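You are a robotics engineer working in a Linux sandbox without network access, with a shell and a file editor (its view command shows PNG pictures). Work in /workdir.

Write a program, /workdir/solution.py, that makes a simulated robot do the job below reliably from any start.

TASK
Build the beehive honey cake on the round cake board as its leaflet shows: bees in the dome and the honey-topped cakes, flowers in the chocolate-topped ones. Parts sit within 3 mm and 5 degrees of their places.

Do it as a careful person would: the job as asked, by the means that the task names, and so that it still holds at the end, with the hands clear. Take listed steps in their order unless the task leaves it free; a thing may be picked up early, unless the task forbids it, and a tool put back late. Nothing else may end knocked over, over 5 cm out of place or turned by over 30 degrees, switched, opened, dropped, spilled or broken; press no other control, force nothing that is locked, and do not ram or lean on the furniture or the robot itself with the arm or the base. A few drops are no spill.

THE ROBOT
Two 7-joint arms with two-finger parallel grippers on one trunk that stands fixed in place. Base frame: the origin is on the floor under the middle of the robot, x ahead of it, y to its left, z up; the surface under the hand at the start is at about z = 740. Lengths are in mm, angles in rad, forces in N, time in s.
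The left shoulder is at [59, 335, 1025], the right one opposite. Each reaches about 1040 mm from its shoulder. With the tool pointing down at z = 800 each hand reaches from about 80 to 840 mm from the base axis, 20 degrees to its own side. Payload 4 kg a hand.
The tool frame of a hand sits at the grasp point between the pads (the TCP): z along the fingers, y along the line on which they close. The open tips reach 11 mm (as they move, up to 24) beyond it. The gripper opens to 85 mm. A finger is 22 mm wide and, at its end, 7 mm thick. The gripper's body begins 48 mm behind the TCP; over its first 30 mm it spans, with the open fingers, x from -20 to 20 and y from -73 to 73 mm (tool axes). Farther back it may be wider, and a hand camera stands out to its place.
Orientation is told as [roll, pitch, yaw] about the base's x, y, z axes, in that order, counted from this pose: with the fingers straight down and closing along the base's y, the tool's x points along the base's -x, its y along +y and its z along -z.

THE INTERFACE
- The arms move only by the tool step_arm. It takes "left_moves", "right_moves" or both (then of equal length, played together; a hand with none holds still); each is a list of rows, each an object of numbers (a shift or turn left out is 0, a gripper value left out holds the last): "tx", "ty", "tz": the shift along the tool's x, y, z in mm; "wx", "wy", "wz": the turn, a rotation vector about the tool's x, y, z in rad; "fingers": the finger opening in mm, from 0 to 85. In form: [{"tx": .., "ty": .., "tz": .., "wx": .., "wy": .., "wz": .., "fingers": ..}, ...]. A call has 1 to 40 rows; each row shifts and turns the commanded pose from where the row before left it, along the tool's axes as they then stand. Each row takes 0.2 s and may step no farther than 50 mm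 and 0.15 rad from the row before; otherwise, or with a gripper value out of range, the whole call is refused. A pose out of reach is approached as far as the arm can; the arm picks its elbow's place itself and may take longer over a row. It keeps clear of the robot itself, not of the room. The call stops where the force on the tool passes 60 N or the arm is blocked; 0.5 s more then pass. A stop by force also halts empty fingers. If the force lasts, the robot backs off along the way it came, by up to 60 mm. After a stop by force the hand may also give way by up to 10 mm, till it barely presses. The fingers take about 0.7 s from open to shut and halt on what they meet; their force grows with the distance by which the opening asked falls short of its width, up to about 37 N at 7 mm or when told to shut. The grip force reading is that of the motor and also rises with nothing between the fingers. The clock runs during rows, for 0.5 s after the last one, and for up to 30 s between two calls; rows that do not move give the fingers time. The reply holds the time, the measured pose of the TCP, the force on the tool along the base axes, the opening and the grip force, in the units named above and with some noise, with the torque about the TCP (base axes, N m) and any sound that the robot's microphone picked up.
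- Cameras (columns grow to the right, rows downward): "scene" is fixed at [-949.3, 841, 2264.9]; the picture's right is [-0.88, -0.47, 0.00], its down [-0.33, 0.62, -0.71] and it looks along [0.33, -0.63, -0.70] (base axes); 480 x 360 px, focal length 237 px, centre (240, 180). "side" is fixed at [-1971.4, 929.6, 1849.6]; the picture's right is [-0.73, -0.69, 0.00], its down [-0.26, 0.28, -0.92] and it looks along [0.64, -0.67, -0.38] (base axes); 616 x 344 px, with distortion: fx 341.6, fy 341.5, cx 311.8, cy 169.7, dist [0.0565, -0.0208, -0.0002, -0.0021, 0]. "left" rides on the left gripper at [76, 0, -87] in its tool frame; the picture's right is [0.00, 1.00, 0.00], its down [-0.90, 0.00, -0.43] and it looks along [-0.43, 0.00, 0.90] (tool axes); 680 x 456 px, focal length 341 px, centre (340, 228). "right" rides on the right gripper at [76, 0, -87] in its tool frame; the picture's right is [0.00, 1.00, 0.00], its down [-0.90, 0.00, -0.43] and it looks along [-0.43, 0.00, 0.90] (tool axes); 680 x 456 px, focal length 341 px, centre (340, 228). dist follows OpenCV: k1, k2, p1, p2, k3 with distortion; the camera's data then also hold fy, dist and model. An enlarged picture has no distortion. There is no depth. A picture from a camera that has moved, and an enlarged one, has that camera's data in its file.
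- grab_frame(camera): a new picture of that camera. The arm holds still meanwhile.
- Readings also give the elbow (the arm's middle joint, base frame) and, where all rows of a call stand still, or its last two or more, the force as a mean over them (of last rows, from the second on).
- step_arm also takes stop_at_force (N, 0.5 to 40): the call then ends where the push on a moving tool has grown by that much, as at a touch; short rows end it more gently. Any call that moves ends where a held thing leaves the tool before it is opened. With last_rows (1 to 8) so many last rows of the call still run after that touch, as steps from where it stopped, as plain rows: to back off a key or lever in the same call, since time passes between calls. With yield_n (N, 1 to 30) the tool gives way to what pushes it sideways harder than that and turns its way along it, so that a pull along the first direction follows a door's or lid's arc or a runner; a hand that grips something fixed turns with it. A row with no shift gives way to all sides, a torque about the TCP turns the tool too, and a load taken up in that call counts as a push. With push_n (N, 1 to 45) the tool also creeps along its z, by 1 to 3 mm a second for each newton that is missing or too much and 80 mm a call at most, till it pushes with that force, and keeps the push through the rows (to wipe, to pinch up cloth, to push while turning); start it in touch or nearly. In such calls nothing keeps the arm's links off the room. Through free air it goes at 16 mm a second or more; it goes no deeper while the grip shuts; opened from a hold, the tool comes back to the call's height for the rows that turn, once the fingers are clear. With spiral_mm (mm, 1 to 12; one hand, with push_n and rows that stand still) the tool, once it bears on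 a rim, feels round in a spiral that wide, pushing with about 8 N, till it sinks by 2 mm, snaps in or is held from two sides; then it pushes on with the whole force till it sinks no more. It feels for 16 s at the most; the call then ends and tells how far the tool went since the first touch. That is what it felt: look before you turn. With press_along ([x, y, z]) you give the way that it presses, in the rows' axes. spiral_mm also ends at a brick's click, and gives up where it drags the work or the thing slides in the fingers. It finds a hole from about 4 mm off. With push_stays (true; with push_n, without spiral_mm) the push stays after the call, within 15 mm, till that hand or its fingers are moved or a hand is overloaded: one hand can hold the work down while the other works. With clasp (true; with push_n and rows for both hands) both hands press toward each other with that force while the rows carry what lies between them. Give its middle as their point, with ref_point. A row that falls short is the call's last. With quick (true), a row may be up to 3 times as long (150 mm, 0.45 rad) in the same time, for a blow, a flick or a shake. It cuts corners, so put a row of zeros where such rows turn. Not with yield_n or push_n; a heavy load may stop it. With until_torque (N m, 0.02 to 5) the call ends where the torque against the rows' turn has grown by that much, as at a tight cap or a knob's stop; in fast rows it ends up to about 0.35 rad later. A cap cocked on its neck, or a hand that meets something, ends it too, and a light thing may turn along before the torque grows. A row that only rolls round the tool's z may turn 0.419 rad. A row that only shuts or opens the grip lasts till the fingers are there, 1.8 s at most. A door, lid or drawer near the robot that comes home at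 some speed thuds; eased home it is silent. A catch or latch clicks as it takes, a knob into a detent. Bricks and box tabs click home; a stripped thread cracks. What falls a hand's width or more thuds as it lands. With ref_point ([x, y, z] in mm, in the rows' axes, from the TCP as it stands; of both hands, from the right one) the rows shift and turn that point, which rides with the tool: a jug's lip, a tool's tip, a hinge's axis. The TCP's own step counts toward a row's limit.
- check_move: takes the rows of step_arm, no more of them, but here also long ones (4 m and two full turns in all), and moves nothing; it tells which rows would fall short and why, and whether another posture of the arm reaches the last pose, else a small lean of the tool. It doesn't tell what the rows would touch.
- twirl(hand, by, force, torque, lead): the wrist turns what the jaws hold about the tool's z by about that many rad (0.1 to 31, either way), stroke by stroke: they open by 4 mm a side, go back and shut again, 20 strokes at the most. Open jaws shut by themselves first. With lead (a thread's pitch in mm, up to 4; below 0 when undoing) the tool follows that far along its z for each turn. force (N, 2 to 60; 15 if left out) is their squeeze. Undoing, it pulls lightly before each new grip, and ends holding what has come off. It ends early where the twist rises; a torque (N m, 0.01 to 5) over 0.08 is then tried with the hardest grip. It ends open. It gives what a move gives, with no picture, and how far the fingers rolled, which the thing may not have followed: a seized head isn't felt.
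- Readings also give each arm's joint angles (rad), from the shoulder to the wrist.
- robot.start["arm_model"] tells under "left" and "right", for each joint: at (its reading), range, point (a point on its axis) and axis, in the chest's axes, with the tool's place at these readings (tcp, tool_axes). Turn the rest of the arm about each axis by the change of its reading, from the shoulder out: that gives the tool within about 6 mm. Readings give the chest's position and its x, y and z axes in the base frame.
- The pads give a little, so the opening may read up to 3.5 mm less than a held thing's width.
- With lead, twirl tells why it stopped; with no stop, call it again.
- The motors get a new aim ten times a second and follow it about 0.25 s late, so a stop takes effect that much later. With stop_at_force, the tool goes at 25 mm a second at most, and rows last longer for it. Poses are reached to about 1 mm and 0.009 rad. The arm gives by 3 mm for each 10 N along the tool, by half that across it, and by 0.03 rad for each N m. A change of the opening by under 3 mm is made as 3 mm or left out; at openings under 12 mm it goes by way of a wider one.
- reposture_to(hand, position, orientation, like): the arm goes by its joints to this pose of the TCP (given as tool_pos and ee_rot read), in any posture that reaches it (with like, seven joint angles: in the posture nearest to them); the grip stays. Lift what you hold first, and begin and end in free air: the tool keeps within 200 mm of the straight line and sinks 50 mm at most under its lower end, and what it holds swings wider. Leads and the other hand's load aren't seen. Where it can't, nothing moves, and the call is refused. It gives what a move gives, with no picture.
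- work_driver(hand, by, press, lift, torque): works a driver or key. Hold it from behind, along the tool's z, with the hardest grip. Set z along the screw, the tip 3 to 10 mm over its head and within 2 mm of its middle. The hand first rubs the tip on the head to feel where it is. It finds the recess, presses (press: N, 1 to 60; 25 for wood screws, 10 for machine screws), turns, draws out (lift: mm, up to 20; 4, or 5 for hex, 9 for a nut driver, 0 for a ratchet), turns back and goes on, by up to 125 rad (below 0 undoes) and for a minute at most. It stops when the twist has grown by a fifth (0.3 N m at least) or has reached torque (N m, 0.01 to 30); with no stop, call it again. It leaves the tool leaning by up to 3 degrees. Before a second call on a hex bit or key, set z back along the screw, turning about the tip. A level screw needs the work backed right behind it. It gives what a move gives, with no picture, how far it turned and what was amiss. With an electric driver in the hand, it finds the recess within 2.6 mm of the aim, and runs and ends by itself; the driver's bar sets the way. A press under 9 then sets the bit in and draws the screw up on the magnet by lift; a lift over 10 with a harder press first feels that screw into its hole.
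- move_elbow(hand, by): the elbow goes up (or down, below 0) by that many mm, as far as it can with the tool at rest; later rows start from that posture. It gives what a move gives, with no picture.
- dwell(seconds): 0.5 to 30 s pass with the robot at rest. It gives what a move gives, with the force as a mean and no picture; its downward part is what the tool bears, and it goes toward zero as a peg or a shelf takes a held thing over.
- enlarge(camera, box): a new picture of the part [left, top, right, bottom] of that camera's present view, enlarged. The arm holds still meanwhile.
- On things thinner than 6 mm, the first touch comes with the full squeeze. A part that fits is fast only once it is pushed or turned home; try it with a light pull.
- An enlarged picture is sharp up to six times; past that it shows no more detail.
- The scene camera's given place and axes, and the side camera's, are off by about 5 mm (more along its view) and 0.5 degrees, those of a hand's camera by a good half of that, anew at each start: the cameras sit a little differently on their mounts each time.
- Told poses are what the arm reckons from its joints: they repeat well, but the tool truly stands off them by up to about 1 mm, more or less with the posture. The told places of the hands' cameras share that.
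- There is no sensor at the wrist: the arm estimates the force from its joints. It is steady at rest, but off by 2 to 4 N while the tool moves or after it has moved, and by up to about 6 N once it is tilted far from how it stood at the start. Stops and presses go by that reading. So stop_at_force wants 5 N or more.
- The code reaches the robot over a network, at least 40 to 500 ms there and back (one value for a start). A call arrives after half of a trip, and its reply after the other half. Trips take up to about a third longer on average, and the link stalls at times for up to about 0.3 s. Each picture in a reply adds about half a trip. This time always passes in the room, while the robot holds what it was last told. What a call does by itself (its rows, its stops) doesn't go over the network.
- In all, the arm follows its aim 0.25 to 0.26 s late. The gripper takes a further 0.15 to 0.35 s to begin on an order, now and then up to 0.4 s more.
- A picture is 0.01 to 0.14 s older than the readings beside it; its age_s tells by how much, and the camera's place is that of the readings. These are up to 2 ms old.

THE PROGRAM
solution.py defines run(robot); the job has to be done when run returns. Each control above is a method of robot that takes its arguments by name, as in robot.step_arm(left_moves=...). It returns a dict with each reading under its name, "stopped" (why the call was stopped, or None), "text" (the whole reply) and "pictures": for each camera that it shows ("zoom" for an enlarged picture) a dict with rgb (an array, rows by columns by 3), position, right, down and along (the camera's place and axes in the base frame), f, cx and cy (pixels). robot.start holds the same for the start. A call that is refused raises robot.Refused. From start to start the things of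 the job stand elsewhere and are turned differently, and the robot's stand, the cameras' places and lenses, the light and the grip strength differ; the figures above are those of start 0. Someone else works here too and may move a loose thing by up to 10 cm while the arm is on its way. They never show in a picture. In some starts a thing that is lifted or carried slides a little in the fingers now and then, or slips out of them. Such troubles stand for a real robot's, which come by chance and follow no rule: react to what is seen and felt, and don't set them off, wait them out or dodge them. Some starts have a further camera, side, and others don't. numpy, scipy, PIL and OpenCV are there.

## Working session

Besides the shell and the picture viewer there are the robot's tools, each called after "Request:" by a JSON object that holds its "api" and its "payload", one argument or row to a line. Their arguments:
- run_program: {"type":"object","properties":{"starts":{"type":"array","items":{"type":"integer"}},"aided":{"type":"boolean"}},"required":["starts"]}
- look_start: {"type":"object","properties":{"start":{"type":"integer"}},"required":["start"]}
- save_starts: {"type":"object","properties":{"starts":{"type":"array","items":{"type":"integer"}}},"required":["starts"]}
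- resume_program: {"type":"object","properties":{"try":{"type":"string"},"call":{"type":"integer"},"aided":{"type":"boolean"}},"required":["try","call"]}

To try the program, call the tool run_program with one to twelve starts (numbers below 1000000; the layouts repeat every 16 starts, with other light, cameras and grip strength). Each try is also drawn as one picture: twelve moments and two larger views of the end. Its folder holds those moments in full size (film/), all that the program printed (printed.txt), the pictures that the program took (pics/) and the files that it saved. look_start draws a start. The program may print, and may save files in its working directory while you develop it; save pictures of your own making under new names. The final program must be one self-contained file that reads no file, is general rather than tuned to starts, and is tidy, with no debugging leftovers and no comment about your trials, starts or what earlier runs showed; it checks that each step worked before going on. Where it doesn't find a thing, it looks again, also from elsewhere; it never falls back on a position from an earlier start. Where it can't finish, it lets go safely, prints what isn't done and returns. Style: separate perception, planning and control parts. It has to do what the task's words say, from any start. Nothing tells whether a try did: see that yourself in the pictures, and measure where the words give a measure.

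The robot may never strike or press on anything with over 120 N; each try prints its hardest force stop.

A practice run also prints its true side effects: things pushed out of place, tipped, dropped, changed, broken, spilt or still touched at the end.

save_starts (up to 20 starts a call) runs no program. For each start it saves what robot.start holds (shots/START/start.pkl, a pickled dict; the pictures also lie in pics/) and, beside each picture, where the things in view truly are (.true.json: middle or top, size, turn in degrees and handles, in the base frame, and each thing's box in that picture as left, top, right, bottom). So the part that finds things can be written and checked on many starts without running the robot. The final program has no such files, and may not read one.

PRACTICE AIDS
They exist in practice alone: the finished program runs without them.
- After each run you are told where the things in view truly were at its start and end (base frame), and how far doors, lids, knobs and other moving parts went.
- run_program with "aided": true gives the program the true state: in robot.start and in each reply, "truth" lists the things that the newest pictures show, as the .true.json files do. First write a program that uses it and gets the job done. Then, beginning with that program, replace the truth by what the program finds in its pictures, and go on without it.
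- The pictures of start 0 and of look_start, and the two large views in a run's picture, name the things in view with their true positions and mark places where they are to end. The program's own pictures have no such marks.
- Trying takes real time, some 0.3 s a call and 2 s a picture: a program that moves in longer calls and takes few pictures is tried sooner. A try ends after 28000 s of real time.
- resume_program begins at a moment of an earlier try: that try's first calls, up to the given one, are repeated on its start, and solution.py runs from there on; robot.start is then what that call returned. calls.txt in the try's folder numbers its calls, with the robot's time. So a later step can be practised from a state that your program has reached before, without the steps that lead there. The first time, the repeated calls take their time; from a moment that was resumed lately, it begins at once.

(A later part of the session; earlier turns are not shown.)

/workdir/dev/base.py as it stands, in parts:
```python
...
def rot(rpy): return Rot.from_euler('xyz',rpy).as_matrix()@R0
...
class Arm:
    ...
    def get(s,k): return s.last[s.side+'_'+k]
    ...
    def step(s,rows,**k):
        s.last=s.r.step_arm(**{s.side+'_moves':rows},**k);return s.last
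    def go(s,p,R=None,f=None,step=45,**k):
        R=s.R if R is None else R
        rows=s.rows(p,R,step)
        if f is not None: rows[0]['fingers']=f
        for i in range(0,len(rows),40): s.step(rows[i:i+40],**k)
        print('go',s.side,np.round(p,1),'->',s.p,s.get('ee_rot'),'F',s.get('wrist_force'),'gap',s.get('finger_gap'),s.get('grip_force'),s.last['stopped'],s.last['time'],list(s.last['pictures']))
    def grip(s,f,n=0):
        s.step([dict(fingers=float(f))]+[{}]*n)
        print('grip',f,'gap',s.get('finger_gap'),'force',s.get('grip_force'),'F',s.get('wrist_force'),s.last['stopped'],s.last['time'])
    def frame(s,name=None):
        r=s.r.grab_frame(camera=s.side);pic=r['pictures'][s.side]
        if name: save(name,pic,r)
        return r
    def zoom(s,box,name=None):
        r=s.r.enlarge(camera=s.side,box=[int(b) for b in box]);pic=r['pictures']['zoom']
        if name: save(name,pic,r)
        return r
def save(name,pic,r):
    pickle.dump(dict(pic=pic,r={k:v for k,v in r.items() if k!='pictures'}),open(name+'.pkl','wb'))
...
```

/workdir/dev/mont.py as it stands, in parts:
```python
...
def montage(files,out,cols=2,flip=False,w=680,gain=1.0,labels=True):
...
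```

View /workdir/view/a.png

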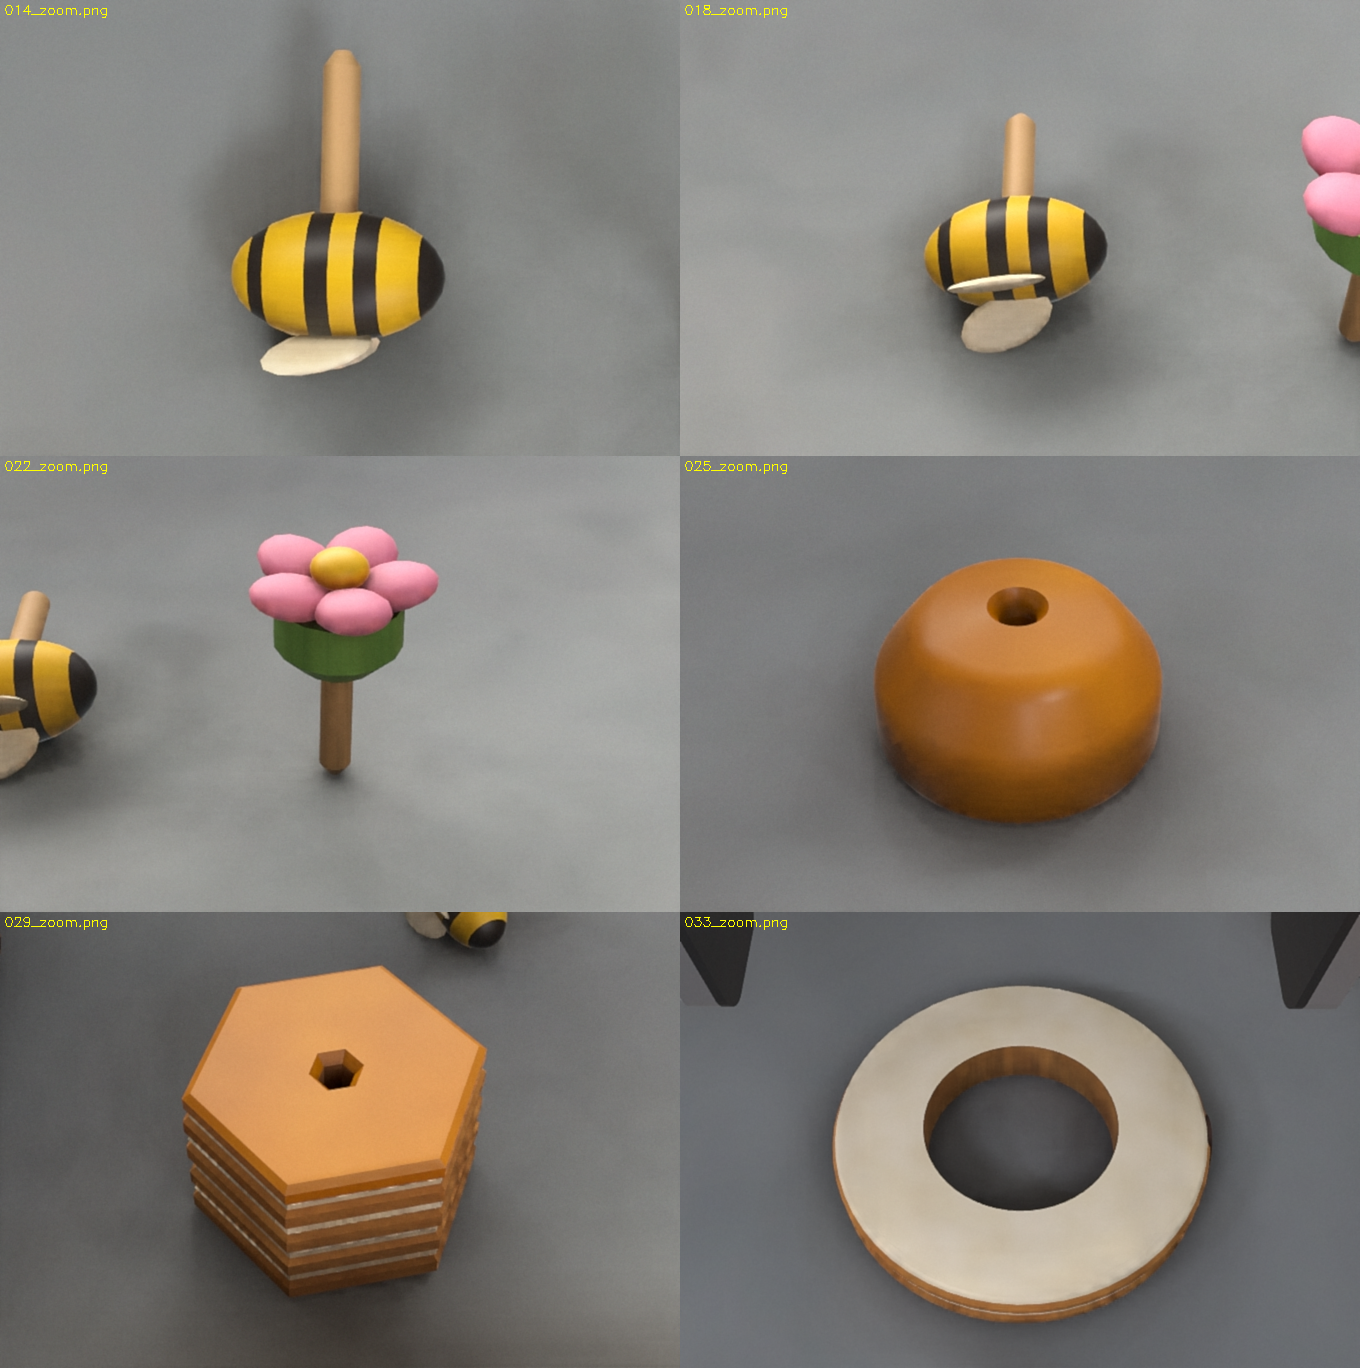

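```bash
cd /workdir; cat dev/base.py > solution.py; cat >> solution.py <<'E'
def run(robot):
    L=Arm(robot,'left');Rr=Arm(robot,'right')
    Rr.go([480,-330,1000])
    b=[t for t in robot.start['truth'] if 'board' in t['name']][0]['centre']
    L.go([b[0]+20,b[1]+10,1010],rot([0,-1.05,0]))
    r=L.frame('leaf')
    for j in range(3):
        for i in range(3):
            L.zoom([110+i*150,20+j*95,110+i*150+165,20+j*95+110],'leafz%d%d'%(j,i))
E
```

```text
(no output)
```

Request:
{"api": "run_program", "payload": {
  "starts": [0],
  "aided": true
}}

```text
start 0: the program ran to its end; ended at 12 s after 12 calls; force stops 0; side effects: none; picture: runs/004_start0/film.png
truly, at the start (base frame, mm): round cake board middle [653.0, 95.0, 753.0], turned -89.0 degrees; doorway cake layer middle [458.0, 364.0, 748.0], turned 85.0 degrees; widest plain cake layer middle [754.0, 300.0, 748.0], turned -91.0 degrees; wide cake layer middle [845.0, 448.0, 748.0], turned 9.0 degrees; medium cake layer middle [611.0, 476.0, 748.0], turned 119.0 degrees; solid cake layer middle [865.0, -184.0, 748.0], turned -74.0 degrees; glazed cake dome middle [718.0, -277.0, 751.0], turned -153.0 degrees; honey-topped comb cake middle [614.0, -96.0, 756.0], turned 132.0 degrees; chocolate-topped comb cake middle [762.0, -102.0, 756.0], turned 165.0 degrees; honey-topped comb cake middle [949.0, -159.0, 756.0], turned 13.0 degrees; chocolate-topped comb cake middle [405.0, -113.0, 756.0], turned 88.0 degrees; honey-topped comb cake middle [335.0, -245.0, 756.0], turned -17.0 degrees; chocolate-topped comb cake middle [623.0, -249.0, 756.0], turned -124.0 degrees; sugar bee middle [682.0, -129.0, 747.0], turned -154.0 degrees; sugar flower middle [617.0, -425.0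, 756.0], turned -166.0 degrees; sugar bee middle [632.0, -383.0, 747.0], turned -91.0 degrees
truly, at the end (base frame, mm): round cake board middle [653.0, 95.0, 753.0], turned -89.0 degrees; doorway cake layer middle [458.0, 364.0, 748.0], turned 85.0 degrees; widest plain cake layer middle [754.0, 300.0, 748.0], turned -91.0 degrees; wide cake layer middle [845.0, 448.0, 748.0], turned 9.0 degrees; medium cake layer middle [611.0, 476.0, 748.0], turned 119.0 degrees; narrow cake layer middle [788.0, -430.0, 748.0], turned 140.0 degrees; solid cake layer middle [865.0, -184.0, 748.0], turned -74.0 degrees; glazed cake dome middle [718.0, -277.0, 751.0], turned -153.0 degrees; honey-topped comb cake middle [614.0, -96.0, 756.0], turned 132.0 degrees; chocolate-topped comb cake middle [762.0, -102.0, 756.0], turned 165.0 degrees; honey-topped comb cake middle [949.0, -159.0, 756.0], turned 13.0 degrees; chocolate-topped comb cake middle [405.0, -113.0, 756.0], turned 88.0 degrees; honey-topped comb cake middle [335.0, -245.0, 756.0], turned -17.0 degrees; chocolate-topped comb cake middle [623.0, -249.0, 756.0], turned -124.0 degrees; sugar flower middle [617.0, -425.0, 756.0], turned -166.0 degrees; sugar bee middle [632.0, -383.0, 747.0], turned -91.0 degrees
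go right [ 480 -330 1000] -> [ 479.1 -329.7 1000.1] [0.004, -0.003, 0.0] F [-0.1, 1.2, 1.2] gap 85.1 0.0 None 1.6 []
go left [ 673.  105. 1010.] -> [ 672.9  104.3 1010.4] [0.004, -1.051, -0.002] F [-2.8, 1.5, 0.8] gap 85.1 0.0 None 4.7 []
```

```bash
cd /workdir; python3 -c "
import pickle,cv2,numpy as np
d='runs/004_start0/'
b=pickle.load(open(d+'leaf.pkl','rb'))['pic']
S=4.0
W,H=int(680*S),int(456*S)
out=np.zeros((H,W,3),np.uint8)
for j in range(3):
  for i in range(3):
    p=pickle.load(open(d+'leafz%d%d.pkl'%(j,i),'rb'))['pic']
    k=b['f']*S/p['f']
    M=np.array([[k,0,b['cx']*S-k*p['cx']],[0,k,b['cy']*S-k*p['cy']]])
    w=cv2.warpAffine(p['rgb'],M,(W,H)); m=cv2.warpAffine(np.ones((456,680),np.float32),M,(W,H))>.99
    out[m]=w[m]
out=out[80:1280,440:2300][::-1,::-1,::-1]
cv2.imwrite('view/leaflet.png',np.clip(out*1.7,0,255).astype(np.uint8))
"
```

```text
(no output)
```

View /workdir/view/leaflet.png

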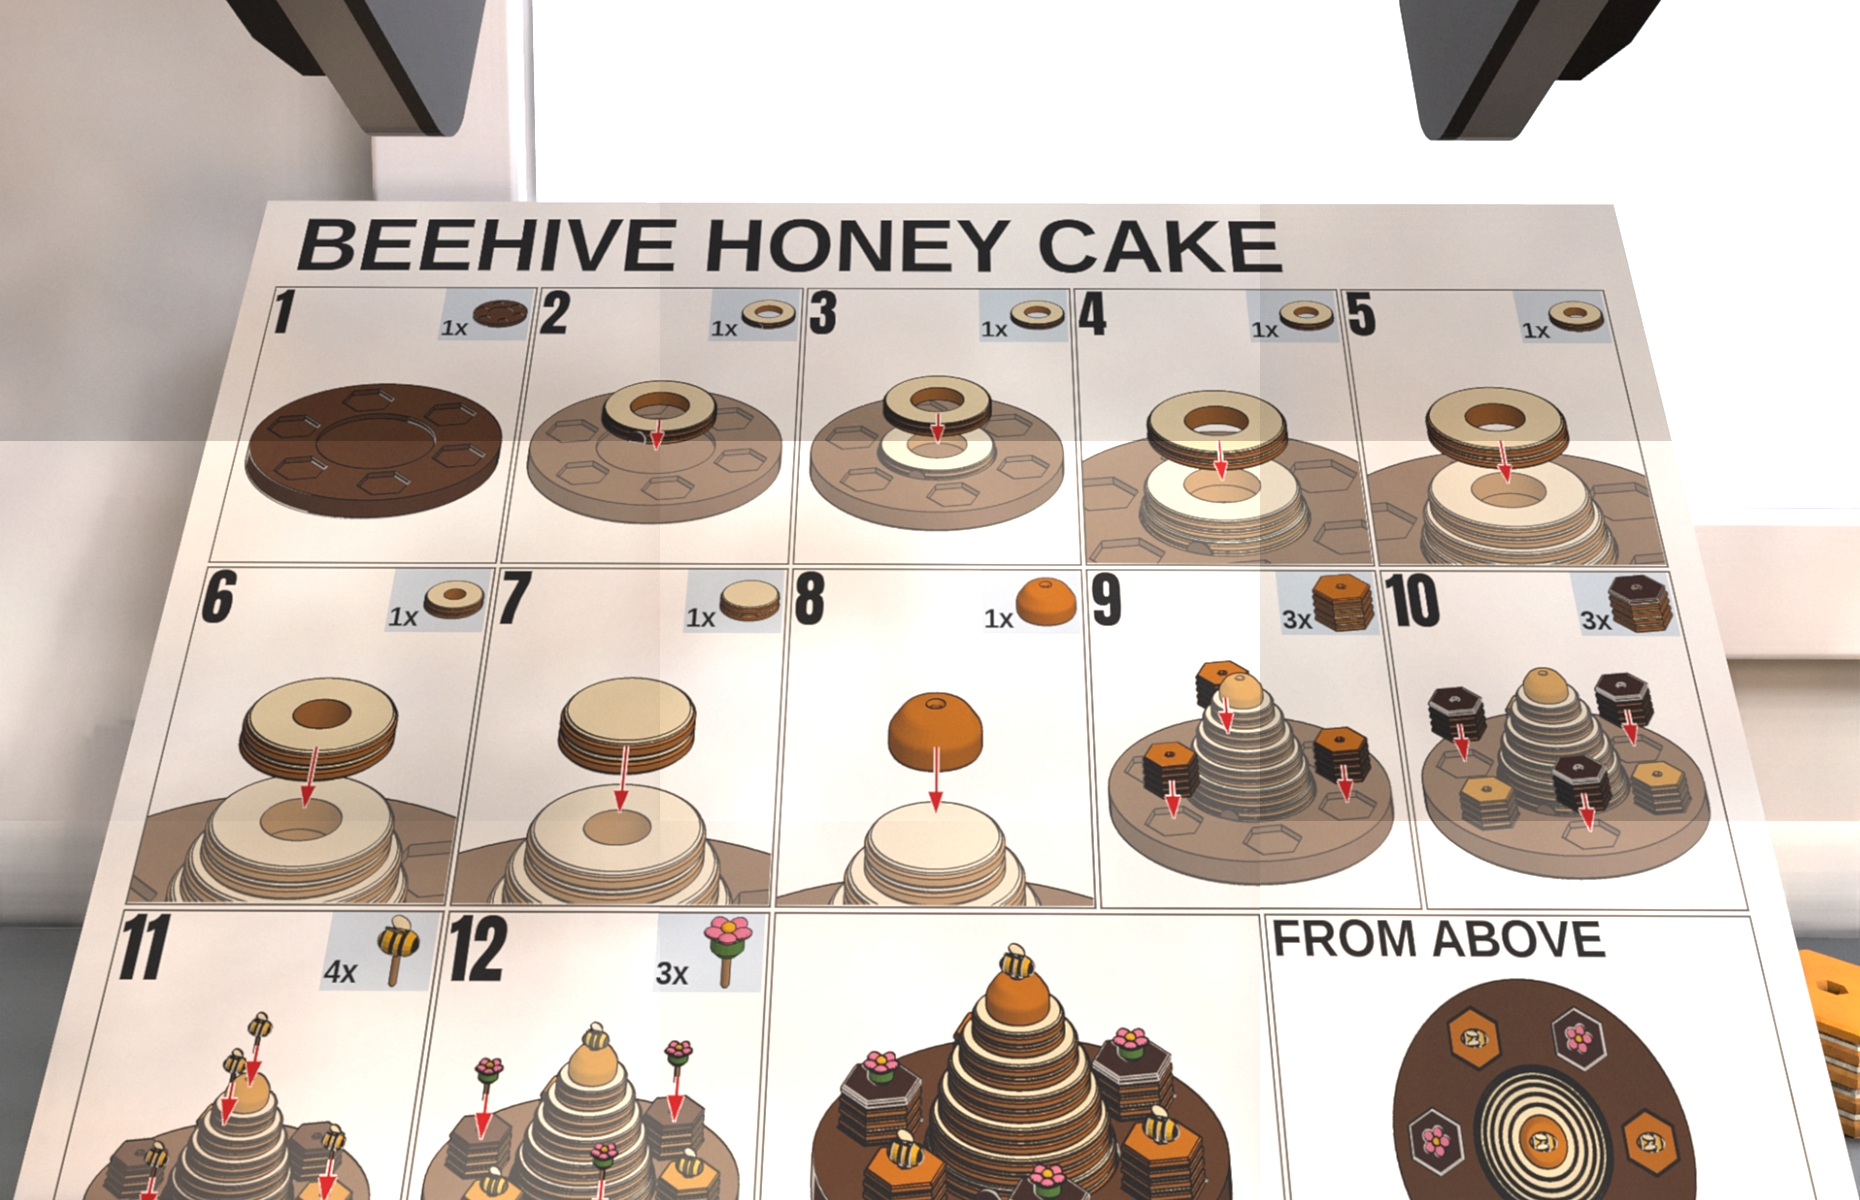

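```bash
cd /workdir; cat dev/base.py > solution.py; cat >> solution.py <<'E'
def run(robot):
    L=Arm(robot,'left');Rr=Arm(robot,'right')
    Rr.go([480,-330,1000])
    b=[t for t in robot.start['truth'] if 'board' in t['name']][0]['centre']
    L.go([b[0]+110,b[1]-65,920],rot([0,-0.7,0]))
    r=L.frame('leaf')
    L.zoom([120,90,360,290],'lz0')
    L.zoom([320,90,560,290],'lz1')
    L.zoom([190,130,310,210],'lz2')
    L.zoom([190,180,310,260],'lz3')
    L.go([500,300,1000],rot([0,0,0]))
    # grip test on comb cake
    R=rot([0,0,np.radians(-124+90)])
    Rr.go([623,-249,850],R,f=60)
    Rr.go([623,-249,772],R,step=20)
    Rr.frame('g0')
    for f in (50,47,44,41,38,35,0):
        Rr.grip(f,2)
    Rr.frame('g1')
    Rr.go([623,-249,800],R,step=20)
    Rr.go([623,-249,772],R,step=10)
    Rr.grip(60)
    Rr.go([623,-249,900],R)
    Rr.frame('g2')
    for f in (85,70,58,44,30,22,14,4,0):
        Rr.grip(f,1); Rr.frame('f%d'%f)
E
```

```text
(no output)
```

Request:
{"api": "run_program", "payload": {
  "starts": [0],
  "aided": true
}}

```text
start 0: the program ran to its end; ended at 61 s after 42 calls; force stops 0; side effects: hc comb6 broken; picture: runs/005_start0/film.png
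truly, at the start (base frame, mm): round cake board middle [653.0, 95.0, 753.0], turned -89.0 degrees; doorway cake layer middle [458.0, 364.0, 748.0], turned 85.0 degrees; widest plain cake layer middle [754.0, 300.0, 748.0], turned -91.0 degrees; wide cake layer middle [845.0, 448.0, 748.0], turned 9.0 degrees; medium cake layer middle [611.0, 476.0, 748.0], turned 119.0 degrees; solid cake layer middle [865.0, -184.0, 748.0], turned -74.0 degrees; glazed cake dome middle [718.0, -277.0, 751.0], turned -153.0 degrees; honey-topped comb cake middle [614.0, -96.0, 756.0], turned 132.0 degrees; chocolate-topped comb cake middle [762.0, -102.0, 756.0], turned 165.0 degrees; honey-topped comb cake middle [949.0, -159.0, 756.0], turned 13.0 degrees; chocolate-topped comb cake middle [405.0, -113.0, 756.0], turned 88.0 degrees; honey-topped comb cake middle [335.0, -245.0, 756.0], turned -17.0 degrees; chocolate-topped comb cake middle [623.0, -249.0, 756.0], turned -124.0 degrees; sugar bee middle [682.0, -129.0, 747.0], turned -154.0 degrees; sugar flower middle [617.0, -425.0, 756.0], turned -166.0 degrees; sugar bee middle [632.0, -383.0, 747.0], turned -91.0 degrees
truly, at the end (base frame, mm): round cake board middle [653.0, 95.0, 753.0], turned -89.0 degrees; doorway cake layer middle [458.0, 364.0, 748.0], turned 85.0 degrees; widest plain cake layer middle [754.0, 300.0, 748.0], turned -91.0 degrees; wide cake layer middle [845.0, 448.0, 748.0], turned 9.0 degrees; medium cake layer middle [611.0, 476.0, 748.0], turned 119.0 degrees; solid cake layer middle [865.0, -184.0, 748.0], turned -74.0 degrees; glazed cake dome middle [718.0, -277.0, 751.0], turned -153.0 degrees; honey-topped comb cake middle [614.0, -96.0, 756.0], turned 132.0 degrees; chocolate-topped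 comb cake middle [762.0, -102.0, 756.0], turned 165.0 degrees; honey-topped comb cake middle [949.0, -159.0, 756.0], turned 13.0 degrees; chocolate-topped comb cake middle [405.0, -113.0, 756.0], turned 88.0 degrees; honey-topped comb cake middle [335.0, -245.0, 756.0], turned -17.0 degrees; chocolate-topped comb cake middle [623.0, -250.0, 756.0], turned -124.0 degrees; sugar bee middle [682.0, -129.0, 747.0], turned -154.0 degrees; sugar flower middle [617.0, -425.0, 756.0], turned -166.0 degrees; sugar bee middle [632.0, -383.0, 747.0], turned -91.0 degrees
go right [ 480 -330 1000] -> [ 480.1 -330.2 1000.2] [0.002, -0.002, 0.0] F [-0.9, 1.4, 0.5] gap 85.1 0.0 None 1.7 []
go left [763.  30. 920.] -> [763.5  29.3 920.3] [0.005, -0.698, -0.002] F [-2.1, 3.6, 0.8] gap 85.1 0.0 None 4.3 []
go left [ 500  300 1000] -> [499.4 301.  998.3] [-0.007, -0.004, -0.004] F [-0.2, 2.7, -0.4] gap 85.1 0.0 None 10.4 []
go right [ 623 -249  850] -> [ 623.6 -248.3  849.7] [-0.005, 0.0, -0.595] F [-0.7, 1.6, 1.4] gap 60.5 0.0 None 12.4 []
go right [ 623 -249  772] -> [ 622.2 -248.6  771.9] [0.007, 0.003, -0.595] F [-0.5, 0.8, 0.1] gap 60.5 0.2 None 14.2 []
grip 50 gap 49.9 force 0.1 F [-0.2, 0.0, 0.2] None 16.9
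grip 47 gap 47.2 force 0.1 F [-0.3, 0.0, 0.2] None 18.6
grip 44 gap 44.5 force 0.0 F [-0.1, 0.1, 0.3] None 20.2
grip 41 gap 41.3 force 1.9 F [-0.3, 0.1, 0.9] None 21.7
grip 38 gap 38.7 force 4.4 F [-0.3, 0.1, 0.9] None 23.6
grip 35 gap 37.1 force 8.5 F [-0.4, 0.1, 2.8] None 26.1
grip 0 gap 24.8 force 32.7 F [-0.1, 0.6, 4.1] None 28.1
go right [ 623 -249  800] -> [ 623.3 -249.8  798.4] [0.003, 0.003, -0.595] F [0.2, 1.7, -1.1] gap 20.8 31.6 None 30.7 []
go right [ 623 -249  772] -> [ 623.  -249.1  773.7] [-0.005, -0.001, -0.59] F [-0.4, 0.1, 4.9] gap 20.8 30.9 None 32.3 []
grip 60 gap 60.5 force 0.0 F [0.7, 0.6, 1.4] None 34.9
go right [ 623 -249  900] -> [ 623.5 -248.5  897.8] [0.002, 0.004, -0.59] F [-1.5, 0.5, 1.0] gap 60.5 0.1 None 37.3 []
grip 85 gap 85.1 force 0.0 F [-1.5, 0.5, 1.0] None 40.7
grip 70 gap 70.4 force 0.0 F [-1.5, 0.5, 1.0] None 43.3
grip 58 gap 58.4 force 0.1 F [-1.5, 0.5, 1.0] None 45.7
grip 44 gap 44.5 force 0.1 F [-1.5, 0.5, 1.0] None 48.4
grip 30 gap 30.4 force 0.1 F [-1.5, 0.6, 0.9] None 50.8
grip 22 gap 22.4 force 0.0 F [-1.6, 0.5, 1.0] None 53.3
grip 14 gap 14.4 force 0.0 F [-1.6, 0.6, 1.0] None 55.6
grip 4 gap 4.8 force 0.1 F [-1.6, 0.6, 1.0] None 58.0
grip 0 gap 0.0 force 29.7 F [-1.6, 0.6, 1.0] None 60.4
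```

```bash
cd /workdir; python3 -c "
from dev.mont import *
import pickle
d='runs/005_start0/'
ld=lambda n:pickle.load(open(d+n+'.pkl','rb'))['pic']['rgb'][...,::-1].copy()
montage([ld(n) for n in ('lz1','lz0','lz3','lz2','g0','g1')],'view/a.png',2,True,gain=1.5)
"
```

```text
(no output)
```

View /workdir/view/a.png

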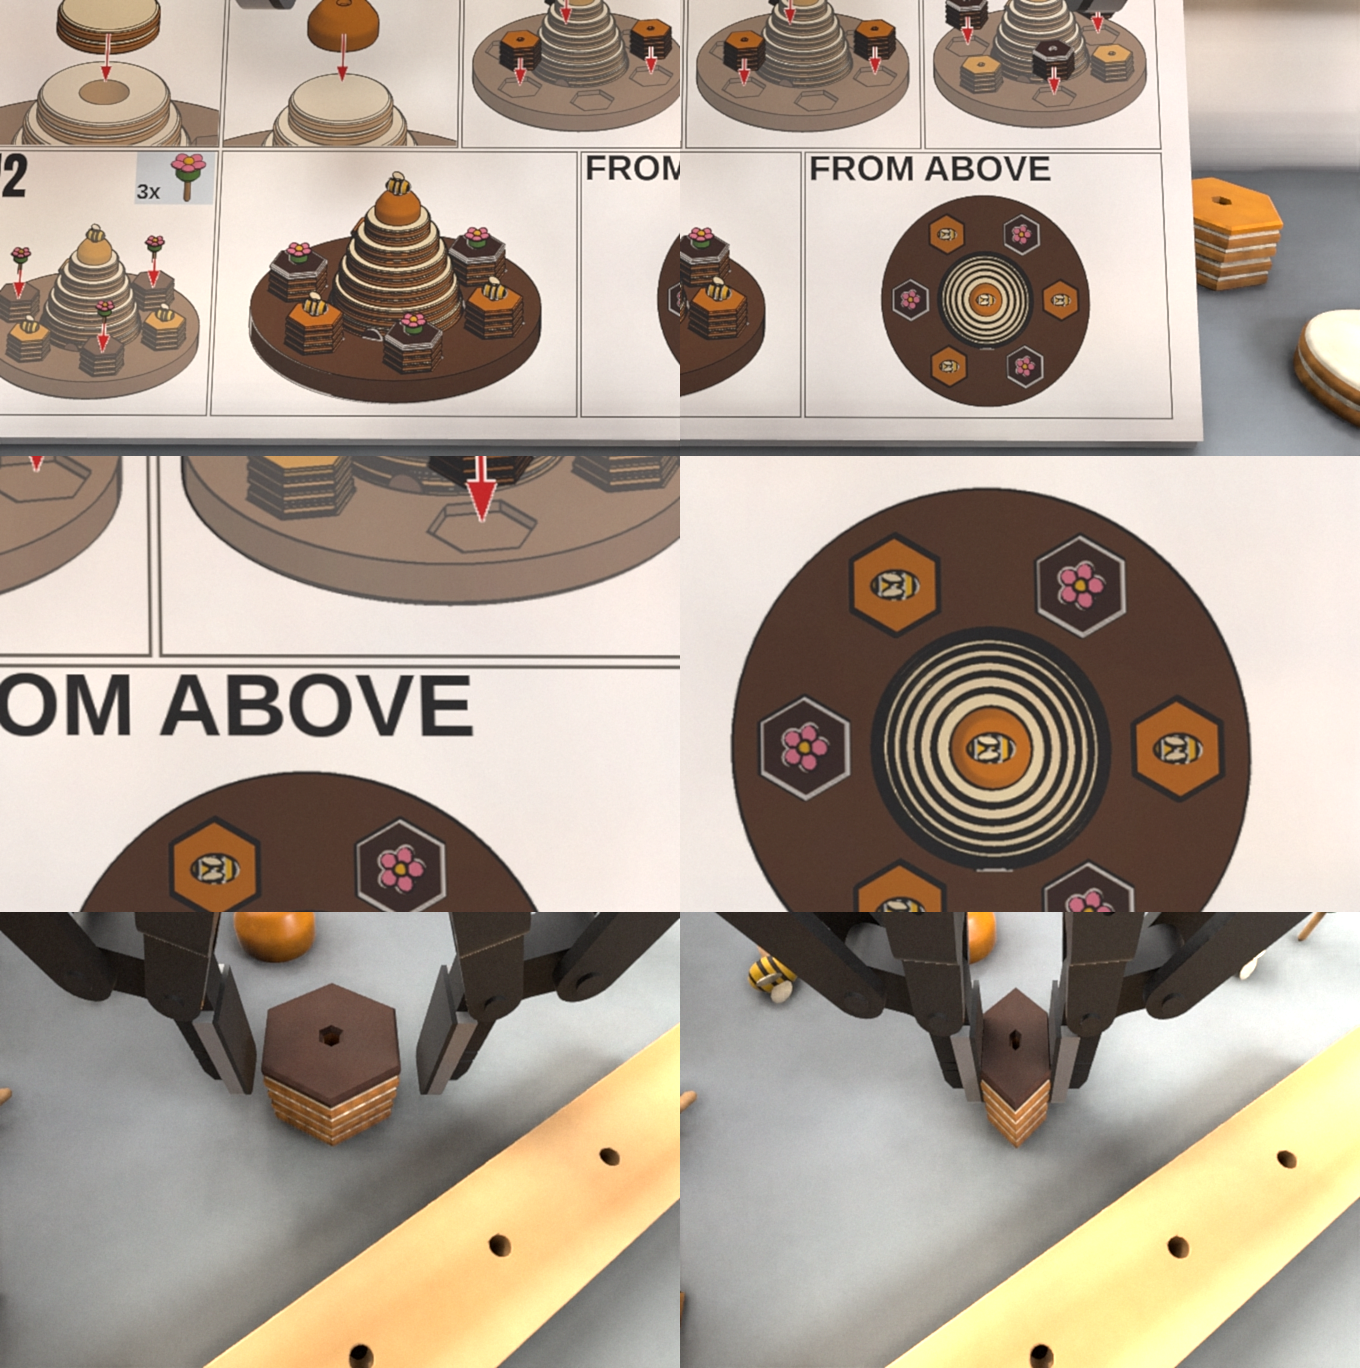

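```bash
cd /workdir
cat >> dev/base.py <<'E'
def camR(view,up):
    """tool rotation whose camera looks along view, with tool x (camera side) toward `up`"""
    a=np.array(view,float);a/=np.linalg.norm(a)
    u=np.array(up,float);u=u-a*(u@a);u/=np.linalg.norm(u)
    down=-u;right=np.cross(down,a)
    C=np.c_[right,down,a]
    s,c=0.4315,0.9021
    Ct=np.array([[0,1,0],[-c,0,-s],[-s,0,c]]).T
    return Rot.from_matrix(C@Ct.T).as_matrix()
def wroll(side,p,R):
    sg=1 if side=='left' else -1
    S=np.array([59,335*sg,1025.]);W=p-309.5*R[:,2];d=np.linalg.norm(W-S);u=(W-S)/d
    a=(420.8**2-314.4**2+d*d)/(2*d);h=np.sqrt(max(420.8**2-a*a,0))
    up=np.array([0,0,1.])-u*u[2];up/=np.linalg.norm(up);out=np.cross(up,u)*sg
    E=S+a*u+h*(np.cos(.3)*up+np.sin(.3)*out);f=(W-E)/np.linalg.norm(W-E)
    g=R.T@f
    return -np.arctan2(g[1],g[0]),np.arccos(g[2]),d
def travel(A,p,R,f=None):
    p=np.array(p,float);p0,Ra=A.p,A.R
    ax=np.cross(Ra[:,2],R[:,2]);an=np.arctan2(np.linalg.norm(ax),Ra[:,2]@R[:,2]);sw=ax/max(np.linalg.norm(ax),1e-9)*an
    M=(Rot.from_rotvec(sw).as_matrix()@Ra).T@R;tw=np.arctan2(M[1,0],M[0,0])
    sg=1 if A.side=='left' else -1
    want=wroll(A.side,p,R)[0]-A.get('joint angles')[6]*sg
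    tw+=2*np.pi*np.round((want-tw)/2/np.pi)
    n=int(np.ceil(max(np.linalg.norm(p-p0)/45,np.hypot(an,tw)/.14,1)))
    rows=[];pc,Rc=p0,Ra
    for i in range(1,n+1):
        t=i/n;pn=p0+(p-p0)*t;Rn=Rot.from_rotvec(sw*t).as_matrix()@Ra@Rot.from_rotvec([0,0,tw*t]).as_matrix()
        rows.append(dict(zip(('tx','ty','tz','wx','wy','wz'),map(float,np.r_[Rc.T@(pn-pc),Rot.from_matrix(Rc.T@Rn).as_rotvec()]))));pc,Rc=pn,Rn
    if f is not None: rows[0]['fingers']=f
    for i in range(0,len(rows),40): A.step(rows[i:i+40])
    print('tr',A.side,np.round(p),'err',np.round(A.p-p,1),np.round(Rot.from_matrix(A.R@R.T).as_rotvec(),3),'q',A.get('joint angles'),'pred',np.round(wroll(A.side,p,R),2),'elb',A.get('elbow'),A.last['stopped'])
def lookat(A,P,view,up,dist,name=None,size=None,f=None):
    P=np.array(P,float);R=camR(view,up);v=np.array(view,float)/np.linalg.norm(view)
    travel(A,P-v*dist-R@np.array([76,0,-87]),R,f)
    if name:
        if size is None: return A.frame(name)
        h=size/2/dist*341
        return A.zoom([340-h*1.5,228-h,340+h*1.5,228+h],name)
E
cat dev/base.py > solution.py; cat >> solution.py <<'E'
def run(robot):
    L=Arm(robot,'left');Rr=Arm(robot,'right')
    for rows in ([dict(tx=-200,tz=100)],[dict(tx=-450,tz=200)],[dict(wz=-2.5)],[dict(ty=380)]):
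        r=robot.check_move(right_moves=rows);print({k:v for k,v in r.items() if k not in('truth','pictures')})
    for row in [{}]*2+[dict(tx=.3)]*5+[dict(tx=-.3)]*5+[dict(ty=1)]*3+[dict(ty=-1)]*3+[dict(tz=.5)]*3+[dict(tz=-.5)]*3+[dict(tz=30),{},{},dict(tz=-30),{},dict(wy=.005),dict(wy=.005),dict(wy=-.01)]:
        Rr.step([row]);print(row,Rr.p,Rr.get('ee_rot'),Rr.get('wrist_force'))
    travel(Rr,[400,-450,1000],rot([0,0,-2.5]))
    B=np.array([653,95,766.])
    for i,(yaw,tilt) in enumerate([(0.2,0),(1.57,0),(3.14,0),(4.5,0)]):
        travel(L,[653,95,960],rot([0,0,yaw]));L.frame('bl%d'%i)
    lookat(L,B+[-50,0,0],[0,0,-1],[1,0,0],300,'bl4')
    lookat(L,B+[-50,0,0],[.5,0,-1],[1,0,0],300,'bl5')
    lookat(L,B+[0,50,0],[0,-.5,-1],[0,-1,0],300,'bl6')
    lookat(L,B+[-80,46,0],[0.5,0,-1],[1,0,0],220,'pk0',70)
    lookat(L,B+[-80,46,0],[0,0,-1],[1,0,0],220,'pk1',70)
    for n,P in dict(r116=[458,364,756],r110=[754,300,756],r100=[845,448,756],r88=[611,476,756]).items():
        lookat(L,P,[0.1,0,-1],[1,0,0],300,n,135)
    lookat(L,[500,360,750],[-.8,0,-1],[-1,0,0],260,'door0',70)
    lookat(L,[458,364,750],[0,-1,-1],[0,-1,0],300,'door1',120)
    # gripper shape
    travel(L,[450,250,1000],rot([0,0,1.5]))
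    lookat(L,[500,-200,1070],[0,-1,0],[0,0,1],330)
    for i,(yaw,f) in enumerate([(-np.pi,85),(-np.pi/2,85),(-np.pi/2,45),(-np.pi/2,20)]):
        travel(Rr,[500,-200,1000],rot([0,0,yaw]),f);Rr.grip(f,1)
        r=L.zoom([130,50,550,330]);save('hand%d'%i,r['pictures']['zoom'],Rr.last)
    travel(L,[400,450,1000],rot([0,0,2.5]))
    Rr.grip(85)
    for i,yaw in enumerate([-0.2,-1.57,-3.14,-4.5]):
        travel(Rr,[610,50,960],rot([0,0,yaw]));Rr.frame('br%d'%i)
    lookat(Rr,B+[-50,0,0],[0,0,-1],[1,0,0],300,'br4')
    lookat(Rr,B+[-50,0,0],[.5,0,-1],[1,0,0],300,'br5')
    lookat(Rr,B+[0,-50,0],[0,.5,-1],[0,1,0],300,'br6')
    for n,P,sz in [('r74',[788,-430,756],90),('r58',[865,-184,756],75),('dome',[718,-277,752],55),('honey',[614,-96,765],65),('choc',[623,-249,765],65),('bee',[632,-383,747],42),('flower',[617,-425,758],42),('rack',[530,-110,760],70)]:
        lookat(Rr,P,[0.01,0,-1],[1,0,0],230,n+'0',sz)
        lookat(Rr,P,[1.3,0.3,-1],[1,0,0],330,n+'1',sz)
    lookat(Rr,[500,-200,760],[0.01,0,-1],[1,0,0],250,'rack2')
    Rr.zoom([100,240,340,400],'finA');Rr.zoom([340,240,580,400],'finB')
E
```

```text
(no output)
```

Request:
{"api": "run_program", "payload": {
  "starts": [0],
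  "aided": true
}}

```text
start 0: the program ran to its end; ended at 258 s after 136 calls; force stops 0; side effects: none; picture: runs/006_start0/film.png
truly, at the start (base frame, mm): round cake board middle [653.0, 95.0, 753.0], turned -89.0 degrees; doorway cake layer middle [458.0, 364.0, 748.0], turned 85.0 degrees; widest plain cake layer middle [754.0, 300.0, 748.0], turned -91.0 degrees; wide cake layer middle [845.0, 448.0, 748.0], turned 9.0 degrees; medium cake layer middle [611.0, 476.0, 748.0], turned 119.0 degrees; solid cake layer middle [865.0, -184.0, 748.0], turned -74.0 degrees; glazed cake dome middle [718.0, -277.0, 751.0], turned -153.0 degrees; honey-topped comb cake middle [614.0, -96.0, 756.0], turned 132.0 degrees; chocolate-topped comb cake middle [762.0, -102.0, 756.0], turned 165.0 degrees; honey-topped comb cake middle [949.0, -159.0, 756.0], turned 13.0 degrees; chocolate-topped comb cake middle [405.0, -113.0, 756.0], turned 88.0 degrees; honey-topped comb cake middle [335.0, -245.0, 756.0], turned -17.0 degrees; chocolate-topped comb cake middle [623.0, -249.0, 756.0], turned -124.0 degrees; sugar bee middle [682.0, -129.0, 747.0], turned -154.0 degrees; sugar flower middle [617.0, -425.0, 756.0], turned -166.0 degrees; sugar bee middle [632.0, -383.0, 747.0], turned -91.0 degrees
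truly, at the end (base frame, mm): round cake board middle [653.0, 95.0, 753.0], turned -89.0 degrees; doorway cake layer middle [458.0, 364.0, 748.0], turned 85.0 degrees; widest plain cake layer middle [754.0, 300.0, 748.0], turned -91.0 degrees; wide cake layer middle [845.0, 448.0, 748.0], turned 9.0 degrees; medium cake layer middle [611.0, 476.0, 748.0], turned 119.0 degrees; solid cake layer middle [865.0, -184.0, 748.0], turned -74.0 degrees; honey-topped comb cake middle [614.0, -96.0, 756.0], turned 132.0 degrees; chocolate-topped comb cake middle [762.0, -102.0, 756.0], turned 165.0 degrees; honey-topped comb cake middle [949.0, -159.0, 756.0], turned 13.0 degrees; chocolate-topped comb cake middle [405.0, -113.0, 756.0], turned 88.0 degrees; honey-topped comb cake middle [335.0, -245.0, 756.0], turned -17.0 degrees; chocolate-topped comb cake middle [623.0, -249.0, 756.0], turned -124.0 degrees; sugar bee middle [682.0, -129.0, 747.0], turned -154.0 degrees; sugar flower middle [617.0, -425.0, 756.0], turned -166.0 degrees; sugar bee middle [632.0, -383.0, 747.0], turned -91.0 degrees; sugar flower middle [480.0, 39.0, 756.0], turned -18.0 degrees
 commanded pose is now the measured one
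tr right [ 686. -277.  870.] err [-0.2  0.2  0.4] [0.002 0.002 0.001] q [0.707, 0.878, 1.059, 1.662, 1.941, -0.773, -2.334] pred [  0.74   0.51 509.03] elb [314.0, -123.9, 1289.0] None
tr right [ 528. -309.  860.] err [51.9 11.2  2.9] [-0.099  0.28   0.013] q [0.62, 0.927, 0.782, 2.527, 0.265, -1.281, -0.84] pred [  3.06   2.19 193.96] elb [340.9, -138.7, 1274.1] None
tr right [582. -96. 883.] err [-1.4  1.8  0.4] [-0.     0.002  0.002] q [0.684, 0.565, 0.202, 1.78, 0.286, 0.424, -0.771] pred [  1.35   0.65 474.38] elb [239.0, -191.0, 1379.0] None
tr right [ 424. -128.  873.] err [29.2 11.4  4.8] [ 1.004  0.205 -0.417] q [0.548, 1.03, -0.778, 2.499, 2.014, 1.82, 1.89] pred [ -2.37   1.89 214.15] elb [370.2, -149.1, 1245.1] None
tr right [ 591. -249.  883.] err [-0.1  1.  -0.5] [-0.    -0.001 -0.002] q [-0.564, 1.302, -1.712, 1.913, 1.719, 1.52, -1.379] pred [  1.1    0.47 427.03] elb [395.0, -556.1, 1143.0] None
tr right [ 433. -281.  873.] err [84.4 17.1  5.9] [-0.158  0.474  0.046] q [-0.581, 1.356, -1.611, 2.531, 2.234, 1.714, -2.053] pred [ -0.7    2.9  116.18] elb [395.9, -565.0, 1120.0] None
tr right [ 600. -383.  865.] err [ 0.8  0.4 -0. ] [-0.002  0.    -0.004] q [-0.899, 1.131, -1.47, 1.911, 1.593, 1.1, -1.093] pred [6.8000e-01 3.2000e-01 4.2412e+02] elb [287.0, -632.9, 1210.0] None
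tr right [ 442. -415.  855.] err [79.4 16.5  5.7] [-0.147  0.437  0.041] q [-1.166, 1.431, -1.529, 2.531, 2.438, 1.279, -1.684] pred [  2.3    1.8  165.17] elb [213.0, -717.0, 1089.0] None
tr right [ 585. -425.  876.] err [-0.6 -0.7 -0.6] [-0.     0.002  0.002] q [-1.03, 1.136, -1.52, 1.927, 1.552, 1.098, -0.97] pred [4.200e-01 3.100e-01 4.201e+02] elb [245.9, -660.8, 1208.0] None
tr right [ 427. -457.  866.] err [75.6 15.4  4.7] [-0.143  0.422  0.038] q [-1.372, 1.48, -1.604, 2.529, 2.372, 1.171, -1.492] pred [  2.46   1.48 182.07] elb [130.9, -741.9, 1070.0] None
tr right [ 498. -110.  878.] err [   5.7 -323.3   -6.9] [ 0.111 -0.443 -0.08 ] q [-1.332, 1.356, -1.522, 2.532, 2.409, 1.11, -1.623] pred [  1.65   0.63 399.17] elb [146.0, -731.0, 1120.0] None
tr right [ 340. -142.  868.] err [ 162.8 -287.5    2.7] [-0.269  0.428  0.109] q [-1.335, 1.36, -1.522, 2.534, 2.41, 1.098, -1.487] pred [ -2.04   1.67 195.09] elb [144.9, -731.1, 1118.8] None
tr right [ 468. -200.  898.] err [ 0.2 -0.7 -0. ] [-0.     0.004  0.001] q [-0.49, 0.888, -1.538, 2.199, 1.487, 1.215, -1.761] pred [  1.55   0.54 339.45] elb [339.0, -492.1, 1294.9] None
```

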